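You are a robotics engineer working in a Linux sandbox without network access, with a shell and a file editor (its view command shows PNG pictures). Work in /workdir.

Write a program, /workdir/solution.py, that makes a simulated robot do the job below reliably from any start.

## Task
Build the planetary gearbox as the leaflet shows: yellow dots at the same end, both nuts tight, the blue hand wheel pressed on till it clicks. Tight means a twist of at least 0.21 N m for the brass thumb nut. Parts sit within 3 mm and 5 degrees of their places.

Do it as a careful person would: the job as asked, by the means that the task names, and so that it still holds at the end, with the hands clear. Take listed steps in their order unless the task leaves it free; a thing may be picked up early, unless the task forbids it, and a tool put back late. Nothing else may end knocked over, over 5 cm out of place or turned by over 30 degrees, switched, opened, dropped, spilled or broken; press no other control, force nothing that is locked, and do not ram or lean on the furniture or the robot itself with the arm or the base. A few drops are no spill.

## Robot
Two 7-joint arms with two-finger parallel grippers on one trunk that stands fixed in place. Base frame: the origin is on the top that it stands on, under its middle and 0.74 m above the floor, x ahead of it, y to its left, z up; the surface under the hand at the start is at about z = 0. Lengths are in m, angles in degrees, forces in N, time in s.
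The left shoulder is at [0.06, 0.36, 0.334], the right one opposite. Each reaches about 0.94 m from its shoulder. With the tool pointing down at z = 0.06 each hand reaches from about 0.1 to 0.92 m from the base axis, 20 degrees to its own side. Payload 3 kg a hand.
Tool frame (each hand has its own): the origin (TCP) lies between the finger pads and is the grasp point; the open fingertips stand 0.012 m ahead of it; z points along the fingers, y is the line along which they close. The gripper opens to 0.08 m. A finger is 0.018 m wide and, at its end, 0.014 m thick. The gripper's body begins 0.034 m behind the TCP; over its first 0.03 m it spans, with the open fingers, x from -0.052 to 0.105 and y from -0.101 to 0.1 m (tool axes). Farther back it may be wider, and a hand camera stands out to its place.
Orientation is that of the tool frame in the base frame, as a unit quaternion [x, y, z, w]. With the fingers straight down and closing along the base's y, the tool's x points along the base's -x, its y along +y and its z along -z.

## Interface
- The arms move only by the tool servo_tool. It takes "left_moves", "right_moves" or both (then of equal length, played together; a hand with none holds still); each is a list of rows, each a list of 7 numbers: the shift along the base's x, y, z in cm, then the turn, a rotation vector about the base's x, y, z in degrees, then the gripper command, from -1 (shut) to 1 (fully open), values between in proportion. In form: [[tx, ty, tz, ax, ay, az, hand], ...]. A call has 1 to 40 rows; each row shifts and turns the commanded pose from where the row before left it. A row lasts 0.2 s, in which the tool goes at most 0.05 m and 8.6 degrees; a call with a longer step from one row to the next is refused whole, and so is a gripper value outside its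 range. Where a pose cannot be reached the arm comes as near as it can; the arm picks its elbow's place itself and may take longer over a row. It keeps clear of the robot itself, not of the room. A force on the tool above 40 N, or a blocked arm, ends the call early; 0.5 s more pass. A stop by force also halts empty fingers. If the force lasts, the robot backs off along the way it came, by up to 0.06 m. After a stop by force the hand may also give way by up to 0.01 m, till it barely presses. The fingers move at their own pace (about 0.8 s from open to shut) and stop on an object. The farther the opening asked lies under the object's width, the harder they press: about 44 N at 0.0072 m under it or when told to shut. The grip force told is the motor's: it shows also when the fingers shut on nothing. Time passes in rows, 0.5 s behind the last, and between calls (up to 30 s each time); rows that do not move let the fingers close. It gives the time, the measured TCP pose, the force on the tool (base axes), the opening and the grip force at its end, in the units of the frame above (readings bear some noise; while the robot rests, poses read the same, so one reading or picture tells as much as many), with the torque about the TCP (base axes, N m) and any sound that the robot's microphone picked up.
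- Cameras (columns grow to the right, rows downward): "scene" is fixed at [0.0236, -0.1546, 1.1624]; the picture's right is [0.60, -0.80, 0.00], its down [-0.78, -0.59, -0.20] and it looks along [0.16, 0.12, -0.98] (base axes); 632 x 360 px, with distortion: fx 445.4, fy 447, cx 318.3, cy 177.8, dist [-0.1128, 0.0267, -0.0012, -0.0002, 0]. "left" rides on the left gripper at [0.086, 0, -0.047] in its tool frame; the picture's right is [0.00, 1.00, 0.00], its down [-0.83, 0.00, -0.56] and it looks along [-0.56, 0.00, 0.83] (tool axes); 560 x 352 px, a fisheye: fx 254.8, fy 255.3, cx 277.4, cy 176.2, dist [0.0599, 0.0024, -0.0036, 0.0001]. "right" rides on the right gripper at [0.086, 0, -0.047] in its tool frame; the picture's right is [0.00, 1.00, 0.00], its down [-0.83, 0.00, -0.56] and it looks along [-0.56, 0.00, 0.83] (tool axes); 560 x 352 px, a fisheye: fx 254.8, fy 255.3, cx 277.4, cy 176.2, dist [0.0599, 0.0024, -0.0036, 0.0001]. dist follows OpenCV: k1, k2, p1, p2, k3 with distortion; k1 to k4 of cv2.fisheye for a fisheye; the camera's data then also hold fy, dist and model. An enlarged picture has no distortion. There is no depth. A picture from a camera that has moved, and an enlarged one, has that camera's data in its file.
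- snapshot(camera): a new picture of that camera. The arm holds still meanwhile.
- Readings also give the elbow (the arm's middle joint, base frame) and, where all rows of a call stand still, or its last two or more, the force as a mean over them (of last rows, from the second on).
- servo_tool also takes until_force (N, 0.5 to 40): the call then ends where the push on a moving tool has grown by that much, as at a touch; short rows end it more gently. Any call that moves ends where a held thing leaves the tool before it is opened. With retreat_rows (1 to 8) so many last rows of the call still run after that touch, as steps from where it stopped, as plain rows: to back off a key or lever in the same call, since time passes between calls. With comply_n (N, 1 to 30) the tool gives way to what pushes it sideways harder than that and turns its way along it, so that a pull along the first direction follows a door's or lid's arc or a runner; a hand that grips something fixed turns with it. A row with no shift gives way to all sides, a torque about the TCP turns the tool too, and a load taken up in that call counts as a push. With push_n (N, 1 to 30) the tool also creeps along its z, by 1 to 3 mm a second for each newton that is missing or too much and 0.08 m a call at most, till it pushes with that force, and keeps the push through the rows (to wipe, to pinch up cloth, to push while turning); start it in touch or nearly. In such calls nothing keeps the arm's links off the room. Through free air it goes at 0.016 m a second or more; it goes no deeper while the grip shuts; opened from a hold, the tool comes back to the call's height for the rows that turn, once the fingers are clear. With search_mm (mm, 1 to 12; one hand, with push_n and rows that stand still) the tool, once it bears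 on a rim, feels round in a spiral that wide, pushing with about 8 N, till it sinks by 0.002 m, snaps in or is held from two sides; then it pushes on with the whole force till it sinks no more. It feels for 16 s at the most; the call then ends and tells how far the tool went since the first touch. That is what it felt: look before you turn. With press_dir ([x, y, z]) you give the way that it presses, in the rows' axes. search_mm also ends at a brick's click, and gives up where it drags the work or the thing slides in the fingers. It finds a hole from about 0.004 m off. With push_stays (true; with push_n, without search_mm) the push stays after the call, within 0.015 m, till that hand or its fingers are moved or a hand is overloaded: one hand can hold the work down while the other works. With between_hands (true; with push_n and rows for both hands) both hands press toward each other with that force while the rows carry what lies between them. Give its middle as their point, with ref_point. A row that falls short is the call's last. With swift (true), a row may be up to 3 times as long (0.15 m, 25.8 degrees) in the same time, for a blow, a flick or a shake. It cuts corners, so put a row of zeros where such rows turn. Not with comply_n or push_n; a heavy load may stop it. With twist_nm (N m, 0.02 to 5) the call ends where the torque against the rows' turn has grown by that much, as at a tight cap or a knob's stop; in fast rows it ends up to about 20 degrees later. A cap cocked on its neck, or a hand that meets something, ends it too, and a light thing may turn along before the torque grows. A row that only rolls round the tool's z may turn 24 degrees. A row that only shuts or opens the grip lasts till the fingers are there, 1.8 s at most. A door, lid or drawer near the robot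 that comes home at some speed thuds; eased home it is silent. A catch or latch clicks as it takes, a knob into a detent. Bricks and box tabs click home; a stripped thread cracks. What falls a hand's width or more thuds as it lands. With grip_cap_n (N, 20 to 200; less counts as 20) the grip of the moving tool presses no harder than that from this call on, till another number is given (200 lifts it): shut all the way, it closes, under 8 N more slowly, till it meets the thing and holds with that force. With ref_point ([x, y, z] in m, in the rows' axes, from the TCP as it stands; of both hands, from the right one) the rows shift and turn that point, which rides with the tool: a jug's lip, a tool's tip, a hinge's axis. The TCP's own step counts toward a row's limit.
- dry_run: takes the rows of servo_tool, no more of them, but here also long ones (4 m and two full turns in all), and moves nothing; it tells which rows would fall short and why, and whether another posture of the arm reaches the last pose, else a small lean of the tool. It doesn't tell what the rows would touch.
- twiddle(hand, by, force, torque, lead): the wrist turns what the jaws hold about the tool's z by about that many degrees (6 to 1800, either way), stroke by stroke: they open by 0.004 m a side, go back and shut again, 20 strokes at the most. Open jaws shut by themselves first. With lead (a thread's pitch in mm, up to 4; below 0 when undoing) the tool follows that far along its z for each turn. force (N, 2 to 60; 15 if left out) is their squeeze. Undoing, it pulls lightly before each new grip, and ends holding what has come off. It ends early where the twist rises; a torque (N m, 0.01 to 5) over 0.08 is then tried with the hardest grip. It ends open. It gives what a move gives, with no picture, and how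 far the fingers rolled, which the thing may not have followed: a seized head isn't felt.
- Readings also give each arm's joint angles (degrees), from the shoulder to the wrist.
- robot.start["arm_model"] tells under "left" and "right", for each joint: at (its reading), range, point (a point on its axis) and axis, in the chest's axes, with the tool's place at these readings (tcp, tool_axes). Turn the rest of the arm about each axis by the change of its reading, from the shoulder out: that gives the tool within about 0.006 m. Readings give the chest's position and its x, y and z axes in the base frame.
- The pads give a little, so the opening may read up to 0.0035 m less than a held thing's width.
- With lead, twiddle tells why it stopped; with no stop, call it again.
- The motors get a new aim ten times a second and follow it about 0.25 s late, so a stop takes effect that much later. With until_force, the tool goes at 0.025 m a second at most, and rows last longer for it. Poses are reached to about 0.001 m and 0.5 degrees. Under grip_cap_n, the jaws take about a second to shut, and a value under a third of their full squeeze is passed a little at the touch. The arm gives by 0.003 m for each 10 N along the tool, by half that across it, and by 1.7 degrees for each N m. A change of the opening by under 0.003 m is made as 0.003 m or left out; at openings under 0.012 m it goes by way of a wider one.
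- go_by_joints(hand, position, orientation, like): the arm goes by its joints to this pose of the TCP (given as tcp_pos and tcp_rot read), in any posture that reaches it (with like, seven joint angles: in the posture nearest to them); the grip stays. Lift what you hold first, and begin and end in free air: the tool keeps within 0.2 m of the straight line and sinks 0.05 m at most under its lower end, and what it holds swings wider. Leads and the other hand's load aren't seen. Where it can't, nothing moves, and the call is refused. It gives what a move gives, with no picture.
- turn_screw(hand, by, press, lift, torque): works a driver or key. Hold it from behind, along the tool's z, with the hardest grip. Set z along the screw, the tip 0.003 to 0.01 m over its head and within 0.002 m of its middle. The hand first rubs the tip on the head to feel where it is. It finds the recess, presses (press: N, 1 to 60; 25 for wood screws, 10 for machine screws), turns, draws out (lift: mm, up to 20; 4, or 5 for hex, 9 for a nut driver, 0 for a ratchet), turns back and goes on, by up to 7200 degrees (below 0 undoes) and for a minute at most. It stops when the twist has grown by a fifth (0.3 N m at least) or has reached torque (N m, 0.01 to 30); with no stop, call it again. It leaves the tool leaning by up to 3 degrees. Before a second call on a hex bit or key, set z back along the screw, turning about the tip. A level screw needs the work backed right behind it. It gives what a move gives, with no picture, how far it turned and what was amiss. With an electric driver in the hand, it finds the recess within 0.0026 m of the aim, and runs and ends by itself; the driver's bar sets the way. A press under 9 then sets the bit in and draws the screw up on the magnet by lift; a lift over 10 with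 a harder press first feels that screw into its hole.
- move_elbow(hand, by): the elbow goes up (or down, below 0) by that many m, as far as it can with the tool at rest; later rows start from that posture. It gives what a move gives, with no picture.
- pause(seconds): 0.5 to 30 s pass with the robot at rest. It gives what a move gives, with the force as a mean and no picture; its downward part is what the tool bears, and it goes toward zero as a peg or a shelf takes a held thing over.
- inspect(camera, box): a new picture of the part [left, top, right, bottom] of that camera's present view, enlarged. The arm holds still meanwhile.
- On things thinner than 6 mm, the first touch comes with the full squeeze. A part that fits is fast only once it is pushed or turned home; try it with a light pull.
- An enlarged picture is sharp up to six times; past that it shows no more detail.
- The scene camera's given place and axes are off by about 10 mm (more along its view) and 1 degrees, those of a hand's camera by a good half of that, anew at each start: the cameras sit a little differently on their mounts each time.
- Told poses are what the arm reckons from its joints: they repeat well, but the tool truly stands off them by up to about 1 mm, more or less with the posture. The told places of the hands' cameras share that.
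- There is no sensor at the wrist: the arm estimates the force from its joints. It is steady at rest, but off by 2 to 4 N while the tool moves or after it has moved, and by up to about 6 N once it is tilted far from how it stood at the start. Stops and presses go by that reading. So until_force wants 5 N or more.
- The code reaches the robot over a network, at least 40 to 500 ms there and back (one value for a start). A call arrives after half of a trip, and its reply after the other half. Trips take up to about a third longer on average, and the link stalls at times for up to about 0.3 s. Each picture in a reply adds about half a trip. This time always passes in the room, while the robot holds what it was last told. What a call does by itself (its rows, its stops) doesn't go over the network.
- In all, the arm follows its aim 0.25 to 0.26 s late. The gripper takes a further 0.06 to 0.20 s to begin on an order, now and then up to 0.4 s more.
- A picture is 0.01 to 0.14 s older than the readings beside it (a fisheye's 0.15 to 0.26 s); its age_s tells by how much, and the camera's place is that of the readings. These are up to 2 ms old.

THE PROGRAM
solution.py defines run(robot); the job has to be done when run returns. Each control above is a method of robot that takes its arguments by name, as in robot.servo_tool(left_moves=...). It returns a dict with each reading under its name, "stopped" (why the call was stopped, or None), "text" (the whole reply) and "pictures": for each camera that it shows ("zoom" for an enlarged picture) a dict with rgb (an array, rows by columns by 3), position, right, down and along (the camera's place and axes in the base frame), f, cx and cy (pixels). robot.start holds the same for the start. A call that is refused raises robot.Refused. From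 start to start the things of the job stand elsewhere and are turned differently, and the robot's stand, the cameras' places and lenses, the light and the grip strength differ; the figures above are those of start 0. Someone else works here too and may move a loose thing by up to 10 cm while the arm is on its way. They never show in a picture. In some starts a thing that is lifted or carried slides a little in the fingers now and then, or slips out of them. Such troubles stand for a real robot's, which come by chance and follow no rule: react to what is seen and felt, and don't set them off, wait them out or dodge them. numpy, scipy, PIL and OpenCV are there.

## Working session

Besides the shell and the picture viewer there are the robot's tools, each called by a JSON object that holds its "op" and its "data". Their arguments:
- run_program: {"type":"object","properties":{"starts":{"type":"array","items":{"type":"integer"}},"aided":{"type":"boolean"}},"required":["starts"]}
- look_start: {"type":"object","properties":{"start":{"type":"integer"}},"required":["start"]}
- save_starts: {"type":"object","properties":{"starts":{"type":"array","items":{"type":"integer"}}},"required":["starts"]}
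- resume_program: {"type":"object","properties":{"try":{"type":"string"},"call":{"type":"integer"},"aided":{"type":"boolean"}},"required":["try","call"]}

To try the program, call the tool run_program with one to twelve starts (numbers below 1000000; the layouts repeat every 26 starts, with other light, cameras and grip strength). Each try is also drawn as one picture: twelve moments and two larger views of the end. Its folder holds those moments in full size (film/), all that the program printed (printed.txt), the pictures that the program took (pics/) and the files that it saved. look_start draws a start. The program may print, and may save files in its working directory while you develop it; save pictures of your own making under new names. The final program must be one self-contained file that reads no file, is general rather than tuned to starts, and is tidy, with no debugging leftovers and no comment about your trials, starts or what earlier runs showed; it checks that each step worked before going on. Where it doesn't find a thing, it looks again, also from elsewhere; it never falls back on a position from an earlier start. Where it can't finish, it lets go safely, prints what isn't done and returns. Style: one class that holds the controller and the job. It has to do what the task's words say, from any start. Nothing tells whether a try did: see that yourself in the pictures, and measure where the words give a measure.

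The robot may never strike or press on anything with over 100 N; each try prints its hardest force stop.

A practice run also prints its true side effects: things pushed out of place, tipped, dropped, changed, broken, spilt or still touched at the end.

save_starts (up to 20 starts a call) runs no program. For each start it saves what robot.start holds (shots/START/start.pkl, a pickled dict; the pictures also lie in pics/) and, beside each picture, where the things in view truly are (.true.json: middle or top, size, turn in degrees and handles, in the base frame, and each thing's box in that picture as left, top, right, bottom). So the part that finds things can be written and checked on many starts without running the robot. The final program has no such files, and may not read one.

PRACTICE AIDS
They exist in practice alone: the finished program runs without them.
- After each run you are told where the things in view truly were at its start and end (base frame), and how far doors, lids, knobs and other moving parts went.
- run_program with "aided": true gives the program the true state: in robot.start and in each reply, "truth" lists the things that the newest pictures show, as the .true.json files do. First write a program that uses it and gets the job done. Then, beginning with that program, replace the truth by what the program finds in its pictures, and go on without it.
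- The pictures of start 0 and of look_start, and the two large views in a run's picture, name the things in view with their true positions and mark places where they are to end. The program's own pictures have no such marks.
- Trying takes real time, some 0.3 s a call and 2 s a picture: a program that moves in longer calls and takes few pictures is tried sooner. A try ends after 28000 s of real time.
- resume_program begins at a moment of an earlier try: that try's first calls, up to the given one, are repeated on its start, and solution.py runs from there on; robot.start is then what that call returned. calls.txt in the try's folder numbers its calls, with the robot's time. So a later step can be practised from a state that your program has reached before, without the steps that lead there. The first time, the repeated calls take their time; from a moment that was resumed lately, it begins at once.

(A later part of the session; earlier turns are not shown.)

{"op": "run_program", "data": {"starts": [17,18,19,20,21,22,23,24,25], "aided": true}}

```text
start 17: the program ran to its end; ended at 104 s after 60 calls; force stops 0; side effects: none; picture: runs/042_start17/film.png
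truly, at the start (base frame, m): gearbox base middle [0.274, -0.099, 0.049], turned -97.0 degrees; sun gear middle [0.241, 0.11, 0.01], turned -51.0 degrees; planet gear middle [0.094, -0.005, 0.01], turned 42.0 degrees; planet gear middle [0.114, 0.196, 0.01], turned -77.0 degrees; planet gear middle [0.194, 0.22, 0.01], turned -92.0 degrees; planet gear middle [0.303, 0.122, 0.01], turned 102.0 degrees; planet gear middle [0.289, 0.193, 0.01], turned -131.0 degrees; planet gear middle [0.256, 0.316, 0.01], turned 80.0 degrees; lower ring gear middle [0.431, 0.245, 0.032], turned 149.0 degrees; upper ring gear middle [0.542, -0.43, 0.027], turned -99.0 degrees; pin bridge middle [0.423, 0.031, 0.013], turned -96.0 degrees; bearing bridge middle [0.418, -0.173, 0.004], turned 81.0 degrees; spacer sleeve middle [0.151, -0.037, 0.013], turned 82.0 degrees; spacer sleeve middle [0.255, -0.426, 0.013], turned -31.0 degrees; spacer sleeve middle [0.209, -0.275, 0.013], turned -99.0 degrees; spacer sleeve middle [0.358, -0.314, 0.013], turned 43.0 degrees
truly, at the end (base frame, m): gearbox base middle [0.274, -0.099, 0.049], turned -97.0 degrees; sun gear middle [0.241, 0.11, 0.01], turned -51.0 degrees; planet gear middle [0.094, -0.005, 0.01], turned 42.0 degrees; planet gear middle [0.114, 0.196, 0.01], turned -77.0 degrees; planet gear middle [0.194, 0.22, 0.01], turned -92.0 degrees; planet gear middle [0.303, 0.122, 0.01], turned 102.0 degrees; planet gear middle [0.289, 0.193, 0.01], turned -131.0 degrees; planet gear middle [0.256, 0.316, 0.01], turned 80.0 degrees; lower ring gear middle [0.431, 0.245, 0.032], turned 149.0 degrees; upper ring gear middle [0.542, -0.43, 0.027], turned -99.0 degrees; pin bridge middle [0.423, 0.031, 0.013], turned -96.0 degrees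; bearing bridge middle [0.418, -0.173, 0.004], turned 81.0 degrees; spacer sleeve middle [0.151, -0.037, 0.013], turned 82.0 degrees; spacer sleeve middle [0.255, -0.426, 0.013], turned -31.0 degrees; spacer sleeve middle [0.209, -0.275, 0.013], turned -99.0 degrees; spacer sleeve middle [0.358, -0.314, 0.013], turned 43.0 degrees
[]

start 18: the program ran to its end; ended at 113 s after 64 calls; force stops 0; side effects: none; picture: runs/042_start18/film.png
truly, at the start (base frame, m): gearbox base middle [0.244, -0.345, 0.049], turned 80.0 degrees; sun gear middle [0.1, -0.222, 0.01], turned -97.0 degrees; planet gear middle [0.227, -0.182, 0.01], turned -171.0 degrees; planet gear middle [0.175, -0.094, 0.01], turned -131.0 degrees; planet gear middle [0.177, 0.043, 0.01], turned -65.0 degrees; planet gear middle [0.317, -0.067, 0.01], turned -180.0 degrees; planet gear middle [0.234, -0.031, 0.01], turned -112.0 degrees; planet gear middle [0.253, 0.129, 0.01], turned -119.0 degrees; lower ring gear middle [0.422, -0.002, 0.032], turned 123.0 degrees; upper ring gear middle [0.478, -0.709, 0.027], turned -56.0 degrees; pin bridge middle [0.42, -0.24, 0.013], turned -7.0 degrees; bearing bridge middle [0.438, -0.381, 0.004], turned -76.0 degrees; spacer sleeve middle [0.293, -0.132, 0.013], turned -163.0 degrees; spacer sleeve middle [0.402, -0.596, 0.013], turned -120.0 degrees; spacer sleeve middle [0.352, -0.405, 0.013], turned -170.0 degrees; spacer sleeve middle [0.446, -0.535, 0.013], turned -55.0 degrees
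truly, at the end (base frame, m): gearbox base middle [0.244, -0.345, 0.049], turned 80.0 degrees; sun gear middle [0.1, -0.222, 0.01], turned -97.0 degrees; planet gear middle [0.227, -0.182, 0.01], turned -171.0 degrees; planet gear middle [0.175, -0.094, 0.01], turned -131.0 degrees; planet gear middle [0.177, 0.043, 0.01], turned -65.0 degrees; planet gear middle [0.317, -0.067, 0.01], turned -180.0 degrees; planet gear middle [0.234, -0.031, 0.01], turned -112.0 degrees; planet gear middle [0.253, 0.129, 0.01], turned -119.0 degrees; lower ring gear middle [0.422, -0.002, 0.032], turned 123.0 degrees; upper ring gear middle [0.478, -0.709, 0.027], turned -56.0 degrees; pin bridge middle [0.42, -0.24, 0.013], turned -7.0 degrees; bearing bridge middle [0.438, -0.381, 0.004], turned -76.0 degrees; spacer sleeve middle [0.293, -0.132, 0.013], turned -163.0 degrees; spacer sleeve middle [0.402, -0.596, 0.013], turned -120.0 degrees; spacer sleeve middle [0.352, -0.405, 0.013], turned -170.0 degrees; spacer sleeve middle [0.446, -0.535, 0.013], turned -55.0 degrees
[]

start 19: the program ran to its end; ended at 98 s after 62 calls; force stops 0; side effects: none; picture: runs/042_start19/film.png
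truly, at the start (base frame, m): gearbox base middle [0.273, -0.202, 0.049], turned -94.0 degrees; sun gear middle [0.207, -0.048, 0.01], turned 79.0 degrees; planet gear middle [0.259, 0.014, 0.01], turned 120.0 degrees; planet gear middle [0.149, 0.062, 0.01], turned 148.0 degrees; planet gear middle [0.101, 0.191, 0.01], turned -115.0 degrees; planet gear middle [0.434, 0.051, 0.01], turned -19.0 degrees; planet gear middle [0.336, 0.029, 0.01], turned 79.0 degrees; planet gear middle [0.234, 0.106, 0.01], turned -162.0 degrees; lower ring gear middle [0.545, 0.14, 0.032], turned -60.0 degrees; upper ring gear middle [0.567, -0.487, 0.027], turned -4.0 degrees; pin bridge middle [0.435, -0.104, 0.013], turned -87.0 degrees; bearing bridge middle [0.42, -0.311, 0.004], turned 112.0 degrees; spacer sleeve middle [0.204, -0.576, 0.013], turned 163.0 degrees; spacer sleeve middle [0.301, -0.528, 0.013], turned 33.0 degrees; spacer sleeve middle [0.16, -0.26, 0.013], turned -77.0 degrees; spacer sleeve middle [0.194, -0.394, 0.013], turned 168.0 degrees
truly, at the end (base frame, m): gearbox base middle [0.273, -0.202, 0.049], turned -94.0 degrees; sun gear middle [0.207, -0.048, 0.01], turned 79.0 degrees; planet gear middle [0.259, 0.014, 0.01], turned 120.0 degrees; planet gear middle [0.149, 0.062, 0.01], turned 148.0 degrees; planet gear middle [0.101, 0.191, 0.01], turned -115.0 degrees; planet gear middle [0.434, 0.051, 0.01], turned -19.0 degrees; planet gear middle [0.336, 0.029, 0.01], turned 79.0 degrees; planet gear middle [0.234, 0.106, 0.01], turned -162.0 degrees; lower ring gear middle [0.545, 0.14, 0.032], turned -60.0 degrees; upper ring gear middle [0.567, -0.487, 0.027], turned -4.0 degrees; pin bridge middle [0.435, -0.104, 0.013], turned -87.0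 degrees; bearing bridge middle [0.42, -0.311, 0.004], turned 112.0 degrees; spacer sleeve middle [0.301, -0.528, 0.013], turned 33.0 degrees; spacer sleeve middle [0.16, -0.26, 0.013], turned -77.0 degrees; ball bearing middle [0.026, -0.117, 0.006], turned 51.0 degrees; brass thumb nut middle [0.309, -0.357, 0.008], turned 168.0 degrees
[]

start 20: the program crashed; ended at 156 s after 81 calls; force stops 0; side effects: none; picture: runs/042_start20/film.png
truly, at the start (base frame, m): gearbox base middle [0.267, -0.083, 0.049], turned -95.0 degrees; sun gear middle [0.265, 0.078, 0.01], turned 97.0 degrees; planet gear middle [0.156, 0.029, 0.01], turned 19.0 degrees; planet gear middle [0.205, 0.186, 0.01], turned 54.0 degrees; planet gear middle [0.145, 0.253, 0.01], turned -32.0 degrees; planet gear middle [0.207, 0.123, 0.01], turned -157.0 degrees; planet gear middle [0.287, 0.206, 0.01], turned -153.0 degrees; planet gear middle [0.253, 0.289, 0.01], turned -144.0 degrees; lower ring gear middle [0.409, 0.21, 0.032], turned 18.0 degrees; upper ring gear middle [0.423, -0.36, 0.027], turned 86.0 degrees; pin bridge middle [0.445, -0.005, 0.013], turned -104.0 degrees; bearing bridge middle [0.448, -0.196, 0.004], turned -61.0 degrees; spacer sleeve middle [0.175, -0.247, 0.013], turned -92.0 degrees; spacer sleeve middle [0.278, -0.241, 0.013], turned -174.0 degrees; spacer sleeve middle [0.299, -0.282, 0.013], turned -129.0 degrees; ball bearing middle [0.086, -0.08, 0.006], turned -72.0 degrees
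truly, at the end (base frame, m): gearbox base middle [0.267, -0.083, 0.049], turned -95.0 degrees; sun gear middle [0.265, 0.078, 0.01], turned 97.0 degrees; planet gear middle [0.156, 0.029, 0.01], turned 19.0 degrees; planet gear middle [0.205, 0.186, 0.01], turned 54.0 degrees; planet gear middle [0.145, 0.253, 0.01], turned -32.0 degrees; planet gear middle [0.207, 0.123, 0.01], turned -157.0 degrees; planet gear middle [0.287, 0.206, 0.01], turned -153.0 degrees; planet gear middle [0.253, 0.289, 0.01], turned -144.0 degrees; lower ring gear middle [0.409, 0.21, 0.032], turned 18.0 degrees; upper ring gear middle [0.423, -0.36, 0.027], turned 86.0 degrees; pin bridge middle [0.445, -0.005, 0.013], turned -104.0 degrees; bearing bridge middle [0.448, -0.196, 0.004], turned -61.0 degrees; spacer sleeve middle [0.175, -0.247, 0.013], turned -92.0 degrees; spacer sleeve middle [0.201, -0.449, 0.013], turned 120.0 degrees; spacer sleeve middle [0.278, -0.241, 0.013], turned -174.0 degrees; spacer sleeve middle [0.299, -0.282, 0.013], turned -129.0 degrees
Traceback (most recent call last):
  File "solution.py", line 5, in run
    b=D(robot); b.survey(); print(b.missing())
                ~~~~~~~~^^
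  File "/workdir/dev/dbg.py", line 34, in survey
    if s.base is None: super().survey(); s.note('survey',s.missing(),s.wall_y,s.base[:2,3]*1000,yaw_of(s.base)); s.save('s0')
                       ~~~~~~~~~~~~~~^^
  File "/workdir/dev/gb.py", line 1636, in survey
    self.calibrate(hand)
    ~~~~~~~~~~~~~~^^^^^^
  File "/workdir/dev/gb.py", line 1114, in calibrate
    raise Stuck(f'the {hand} camera could not be measured')
RuntimeError: the right camera could not be measured

start 21: the program ran to its end; ended at 102 s after 58 calls; force stops 0; side effects: none; picture: runs/042_start21/film.png
truly, at the start (base frame, m): gearbox base middle [0.245, -0.136, 0.049], turned 90.0 degrees; sun gear middle [0.304, 0.124, 0.01], turned 90.0 degrees; planet gear middle [0.11, 0.027, 0.01], turned -99.0 degrees; planet gear middle [0.135, 0.135, 0.01], turned -21.0 degrees; planet gear middle [0.128, 0.229, 0.01], turned 78.0 degrees; planet gear middle [0.226, 0.12, 0.01], turned 165.0 degrees; planet gear middle [0.311, 0.198, 0.01], turned -126.0 degrees; planet gear middle [0.22, 0.261, 0.01], turned -139.0 degrees; lower ring gear middle [0.451, 0.205, 0.032], turned -55.0 degrees; upper ring gear middle [0.46, -0.475, 0.027], turned 99.0 degrees; pin bridge middle [0.411, 0.02, 0.013], turned -87.0 degrees; bearing bridge middle [0.411, -0.236, 0.004], turned -89.0 degrees; spacer sleeve middle [0.361, -0.14, 0.013], turned 10.0 degrees; spacer sleeve middle [0.067, -0.046, 0.013], turned -62.0 degrees; spacer sleeve middle [0.245, -0.378, 0.013], turned -115.0 degrees; spacer sleeve middle [0.277, -0.328, 0.013], turned -4.0 degrees
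truly, at the end (base frame, m): gearbox base middle [0.245, -0.136, 0.049], turned 90.0 degrees; sun gear middle [0.304, 0.124, 0.01], turned 90.0 degrees; planet gear middle [0.11, 0.027, 0.01], turned -99.0 degrees; planet gear middle [0.135, 0.135, 0.01], turned -21.0 degrees; planet gear middle [0.128, 0.229, 0.01], turned 78.0 degrees; planet gear middle [0.226, 0.12, 0.01], turned 165.0 degrees; planet gear middle [0.311, 0.198, 0.01], turned -126.0 degrees; planet gear middle [0.22, 0.261, 0.01], turned -139.0 degrees; lower ring gear middle [0.451, 0.205, 0.032], turned -55.0 degrees; upper ring gear middle [0.46, -0.475, 0.027], turned 99.0 degrees; pin bridge middle [0.411, 0.02, 0.013], turned -87.0 degrees; bearing bridge middle [0.411, -0.236, 0.004], turned -89.0 degrees; spacer sleeve middle [0.361, -0.14, 0.013], turned 10.0 degrees; spacer sleeve middle [0.067, -0.046, 0.013], turned -62.0 degrees; spacer sleeve middle [0.245, -0.378, 0.013], turned -115.0 degrees; spacer sleeve middle [0.277, -0.328, 0.013], turned -4.0 degrees
[]

start 22: the program ran to its end; ended at 98 s after 60 calls; force stops 0; side effects: none; picture: runs/042_start22/film.png
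truly, at the start (base frame, m): gearbox base middle [0.208, -0.104, 0.049], turned 2.0 degrees; sun gear middle [0.115, 0.096, 0.01], turned 128.0 degrees; planet gear middle [0.172, 0.046, 0.01], turned 76.0 degrees; planet gear middle [0.114, 0.211, 0.01], turned -30.0 degrees; planet gear middle [0.33, 0.25, 0.01], turned 101.0 degrees; planet gear middle [0.343, 0.117, 0.01], turned 172.0 degrees; planet gear middle [0.233, 0.14, 0.01], turned 178.0 degrees; planet gear middle [0.275, 0.27, 0.01], turned 173.0 degrees; lower ring gear middle [0.457, 0.207, 0.032], turned -132.0 degrees; upper ring gear middle [0.525, -0.404, 0.027], turned 22.0 degrees; pin bridge middle [0.36, 0.0, 0.013], turned 88.0 degrees; bearing bridge middle [0.422, -0.188, 0.004], turned -82.0 degrees; spacer sleeve middle [0.489, -0.147, 0.013], turned 22.0 degrees; spacer sleeve middle [0.454, -0.013, 0.013], turned -21.0 degrees; spacer sleeve middle [0.327, -0.173, 0.013], turned 167.0 degrees; spacer sleeve middle [0.497, -0.273, 0.013], turned 102.0 degrees
truly, at the end (base frame, m): gearbox base middle [0.208, -0.104, 0.049], turned 2.0 degrees; planet gear middle [0.33, 0.25, 0.01], turned 101.0 degrees; planet gear middle [0.343, 0.117, 0.01], turned 172.0 degrees; planet gear middle [0.275, 0.27, 0.01], turned 173.0 degrees; lower ring gear middle [0.457, 0.207, 0.032], turned -132.0 degrees; upper ring gear middle [0.525, -0.404, 0.027], turned 22.0 degrees; pin bridge middle [0.36, 0.0, 0.013], turned 88.0 degrees; bearing bridge middle [0.422, -0.188, 0.004], turned -82.0 degrees; spacer sleeve middle [0.489, -0.147, 0.013], turned 22.0 degrees; spacer sleeve middle [0.454, -0.013, 0.013], turned -21.0 degrees; spacer sleeve middle [0.327, -0.173, 0.013], turned 167.0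 degrees; spacer sleeve middle [0.497, -0.273, 0.013], turned 102.0 degrees; ball bearing middle [0.258, -0.296, 0.006], turned 104.0 degrees; brass thumb nut middle [0.355, -0.334, 0.008], turned -69.0 degrees; brass thumb nut middle [0.371, -0.412, 0.008], turned 15.0 degrees; hand wheel middle [0.249, 0.051, 0.01], turned -172.0 degrees
[]

start 23: the program ran to its end; ended at 96 s after 62 calls; force stops 0; side effects: none; picture: runs/042_start23/film.png
truly, at the start (base frame, m): gearbox base middle [0.292, -0.294, 0.049], turned -88.0 degrees; sun gear middle [0.142, -0.196, 0.01], turned -101.0 degrees; planet gear middle [0.181, -0.113, 0.01], turned 169.0 degrees; planet gear middle [0.229, -0.015, 0.01], turned -61.0 degrees; planet gear middle [0.095, 0.079, 0.01], turned 34.0 degrees; planet gear middle [0.356, -0.101, 0.01], turned -58.0 degrees; planet gear middle [0.203, 0.076, 0.01], turned 150.0 degrees; planet gear middle [0.3, 0.112, 0.01], turned 47.0 degrees; lower ring gear middle [0.46, 0.004, 0.032], turned 73.0 degrees; upper ring gear middle [0.421, -0.644, 0.027], turned -36.0 degrees; pin bridge middle [0.471, -0.203, 0.013], turned -90.0 degrees; bearing bridge middle [0.429, -0.386, 0.004], turned -92.0 degrees; spacer sleeve middle [0.166, -0.248, 0.013], turned 85.0 degrees; spacer sleeve middle [0.261, -0.65, 0.013], turned -86.0 degrees; spacer sleeve middle [0.386, -0.51, 0.013], turned 173.0 degrees; spacer sleeve middle [0.175, -0.44, 0.013], turned 39.0 degrees
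truly, at the end (base frame, m): gearbox base middle [0.292, -0.294, 0.049], turned -88.0 degrees; sun gear middle [0.142, -0.196, 0.01], turned -101.0 degrees; planet gear middle [0.181, -0.113, 0.01], turned 169.0 degrees; planet gear middle [0.229, -0.015, 0.01], turned -61.0 degrees; planet gear middle [0.095, 0.079, 0.01], turned 34.0 degrees; planet gear middle [0.356, -0.101, 0.01], turned -58.0 degrees; planet gear middle [0.203, 0.076, 0.01], turned 150.0 degrees; planet gear middle [0.3, 0.112, 0.01], turned 47.0 degrees; lower ring gear middle [0.46, 0.004, 0.032], turned 73.0 degrees; upper ring gear middle [0.421, -0.644, 0.027], turned -36.0 degrees; pin bridge middle [0.471, -0.203, 0.013], turned -90.0 degrees; bearing bridge middle [0.429, -0.386, 0.004], turned -92.0 degrees; spacer sleeve middle [0.166, -0.248, 0.013], turned 85.0 degrees; spacer sleeve middle [0.261, -0.65, 0.013], turned -86.0 degrees; spacer sleeve middle [0.386, -0.51, 0.013], turned 173.0 degrees; spacer sleeve middle [0.175, -0.44, 0.013], turned 39.0 degrees
[]

start 24: the program ran to its end; ended at 166 s after 85 calls; force stops 0; side effects: none; picture: runs/042_start24/film.png
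truly, at the start (base frame, m): gearbox base middle [0.29, -0.084, 0.049], turned -91.0 degrees; sun gear middle [0.2, 0.008, 0.01], turned 11.0 degrees; planet gear middle [0.12, 0.066, 0.01], turned 55.0 degrees; planet gear middle [0.069, 0.16, 0.01], turned -136.0 degrees; planet gear middle [0.21, 0.148, 0.01], turned 137.0 degrees; planet gear middle [0.249, 0.081, 0.01], turned 175.0 degrees; planet gear middle [0.301, 0.196, 0.01], turned -102.0 degrees; planet gear middle [0.214, 0.31, 0.01], turned -25.0 degrees; lower ring gear middle [0.48, 0.209, 0.032], turned -101.0 degrees; upper ring gear middle [0.458, -0.359, 0.027], turned -174.0 degrees; pin bridge middle [0.437, 0.018, 0.013], turned -101.0 degrees; bearing bridge middle [0.441, -0.163, 0.004], turned 114.0 degrees; spacer sleeve middle [0.088, -0.158, 0.013], turned 146.0 degrees; spacer sleeve middle [0.189, -0.307, 0.013], turned 31.0 degrees; spacer sleeve middle [0.247, -0.322, 0.013], turned -80.0 degrees; spacer sleeve middle [0.315, -0.413, 0.013], turned 111.0 degrees
truly, at the end (base frame, m): gearbox base middle [0.29, -0.084, 0.049], turned -91.0 degrees; sun gear middle [0.2, 0.008, 0.01], turned 11.0 degrees; planet gear middle [0.12, 0.066, 0.01], turned 55.0 degrees; planet gear middle [0.069, 0.16, 0.01], turned -136.0 degrees; planet gear middle [0.21, 0.148, 0.01], turned 137.0 degrees; planet gear middle [0.249, 0.081, 0.01], turned 175.0 degrees; planet gear middle [0.301, 0.196, 0.01], turned -102.0 degrees; planet gear middle [0.214, 0.31, 0.01], turned -25.0 degrees; lower ring gear middle [0.48, 0.209, 0.032], turned -101.0 degrees; upper ring gear middle [0.458, -0.359, 0.027], turned -174.0 degrees; pin bridge middle [0.437, 0.018, 0.013], turned -101.0 degrees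; bearing bridge middle [0.441, -0.163, 0.004], turned 114.0 degrees; spacer sleeve middle [0.088, -0.158, 0.013], turned 146.0 degrees; spacer sleeve middle [0.189, -0.307, 0.013], turned 31.0 degrees; spacer sleeve middle [0.247, -0.322, 0.013], turned -80.0 degrees; spacer sleeve middle [0.315, -0.413, 0.013], turned 111.0 degrees
[]

start 25: the program crashed; ended at 133 s after 81 calls; force stops 0; side effects: none; picture: runs/042_start25/film.png
truly, at the start (base frame, m): gearbox base middle [0.202, -0.121, 0.049], turned -179.0 degrees; planet gear middle [0.197, 0.128, 0.01], turned 99.0 degrees; planet gear middle [0.185, 0.206, 0.01], turned -94.0 degrees; planet gear middle [0.048, 0.191, 0.01], turned -142.0 degrees; planet gear middle [0.275, 0.108, 0.01], turned 150.0 degrees; planet gear middle [0.286, 0.185, 0.01], turned -130.0 degrees; planet gear middle [0.327, 0.281, 0.01], turned -136.0 degrees; lower ring gear middle [0.394, 0.122, 0.032], turned -86.0 degrees; upper ring gear middle [0.418, -0.474, 0.027], turned -136.0 degrees; pin bridge middle [0.379, -0.067, 0.013], turned -83.0 degrees; bearing bridge middle [0.414, -0.192, 0.004], turned 3.0 degrees; spacer sleeve middle [0.219, 0.03, 0.013], turned 150.0 degrees; spacer sleeve middle [0.214, -0.435, 0.013], turned -20.0 degrees; spacer sleeve middle [0.276, -0.312, 0.013], turned 116.0 degrees; spacer sleeve middle [0.382, -0.262, 0.013], turned 111.0 degrees; ball bearing middle [0.193, -0.251, 0.006], turned -148.0 degrees
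truly, at the end (base frame, m): gearbox base middle [0.202, -0.121, 0.049], turned -179.0 degrees; sun gear middle [0.158, 0.075, 0.01], turned 76.0 degrees; planet gear middle [0.197, 0.128, 0.01], turned 99.0 degrees; planet gear middle [0.185, 0.206, 0.01], turned -94.0 degrees; planet gear middle [0.048, 0.191, 0.01], turned -142.0 degrees; planet gear middle [0.275, 0.108, 0.01], turned 150.0 degrees; planet gear middle [0.286, 0.185, 0.01], turned -130.0 degrees; planet gear middle [0.327, 0.281, 0.01], turned -136.0 degrees; lower ring gear middle [0.394, 0.122, 0.032], turned -86.0 degrees; upper ring gear middle [0.418, -0.474, 0.027], turned -136.0 degrees; pin bridge middle [0.379, -0.067, 0.013], turned -83.0 degrees; bearing bridge middle [0.414, -0.192, 0.004], turned 3.0 degrees; spacer sleeve middle [0.219, 0.03, 0.013], turned 150.0 degrees; spacer sleeve middle [0.214, -0.435, 0.013], turned -20.0 degrees; spacer sleeve middle [0.276, -0.312, 0.013], turned 116.0 degrees; spacer sleeve middle [0.382, -0.262, 0.013], turned 111.0 degrees
Traceback (most recent call last):
  File "solution.py", line 5, in run
    b=D(robot); b.survey(); print(b.missing())
                ~~~~~~~~^^
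  File "/workdir/dev/dbg.py", line 34, in survey
    if s.base is None: super().survey(); s.note('survey',s.missing(),s.wall_y,s.base[:2,3]*1000,yaw_of(s.base)); s.save('s0')
                       ~~~~~~~~~~~~~~^^
  File "/workdir/dev/gb.py", line 1636, in survey
    self.calibrate(hand)
    ~~~~~~~~~~~~~~^^^^^^
  File "/workdir/dev/gb.py", line 1114, in calibrate
    raise Stuck(f'the {hand} camera could not be measured')
RuntimeError: the right camera could not be measured
```

```bash
cd /workdir; cat dev/p1.txt | tail -60; ps aux | grep -c plantest; wc -l src/*.py dev/*.py
```

```text
4 r4/15 l2 l3 l3/15 l1 l3 l4 l2 r3 r2 r4 r2 l2 r1 r4 l2 l1 (screw l0 room 22) r13/55D (screw l0 room 22) l1
5 l2 l2 l3 l2 l1 l3 l5/15 l4 l3 l2 r4/15 r3/15 l7/30 r12/55D l5 l2 l4/15 (screw l0 room 22) l9/30 (screw l0 room 22) l1
6 r2 r2 r2 r3 l1 l4 r4 l3 r2 r4/15 r9/30 r3/15 r4 l8/30 r4 l1 r3 (screw l0 room 22) r16/55D (screw r0 room 22) l3
7 r3 r2 r3 r3 l2 l5 l6/15 l3 r5/15 r7/30 r10/30 r2 l5 l4/15 r3 r3 l2 (screw r0 room 22) r4 (screw r0 room 13) l4
8 l2 l1 l3 l2 l1 l4 r5/15 l6/15 l4 l3/15 l3/15 r3/15 r8/30 NONE:spacer sleeve[[179.0, -329.0]] l10/30 NONE:ball bearing[[634.0, -489.0]] r5/15 (screw l0 room 22) l10/30 (screw l0 room 22) l1
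10 r2 r2 r2 r4 l1 l4 r4 l4 r3 r5/15 r12/55D r2 l4/15 l4/15 l4 l2 l1 (screw r0 room 22) l4/15 (screw l0 room 22) l2
11 l2 l2 l3 l4/15 l1 l3 l3 l4 l3/15 l4/15 r4/15 r3/15 l2 r5/15 l3 l4/15 l1 (screw l0 room 22) r7/30 (screw l0 room 22) r3
12 l3 l2 l3 l3 l1 l3 l4 l4 l3/15 r6/15 r8/30 r3/15 l1 r4/15 l3 l3 l2 (screw l0 room 22) r3/15 (screw l0 room 22) l1
13 l4 l1 l3 l3/15 l1 l4 l4 l4 r3/15 r2 r4/15 r3 l2 l4/15 l2 l2 l1 (screw l0 room 22) l5/15 (screw l0 room 22) l1
2
   301 src/a_head.py
   371 src/b_motion.py
   159 src/c_vision.py
   283 src/d_survey.py
   112 src/e_plan.py
   437 src/f_handle.py
    25 dev/ba0.py
    21 dev/ba1.py
    21 dev/ba2.py
    49 dev/ba3.py
    75 dev/dbg.py
   125 dev/e_handle_old.py
     5 dev/ed.py
    52 dev/exp_put.py
  1663 dev/gb.py
    35 dev/geo.py
    53 dev/geo2.py
    12 dev/job.py
    59 dev/kin.py
    45 dev/lib.py
    57 dev/meas.py
    12 dev/montage.py
    55 dev/off.py
    23 dev/plantest.py
     6 dev/pr.py
     7 dev/t1.py
    11 dev/t2.py
    18 dev/top.py
    24 dev/why.py
  4116 total
```

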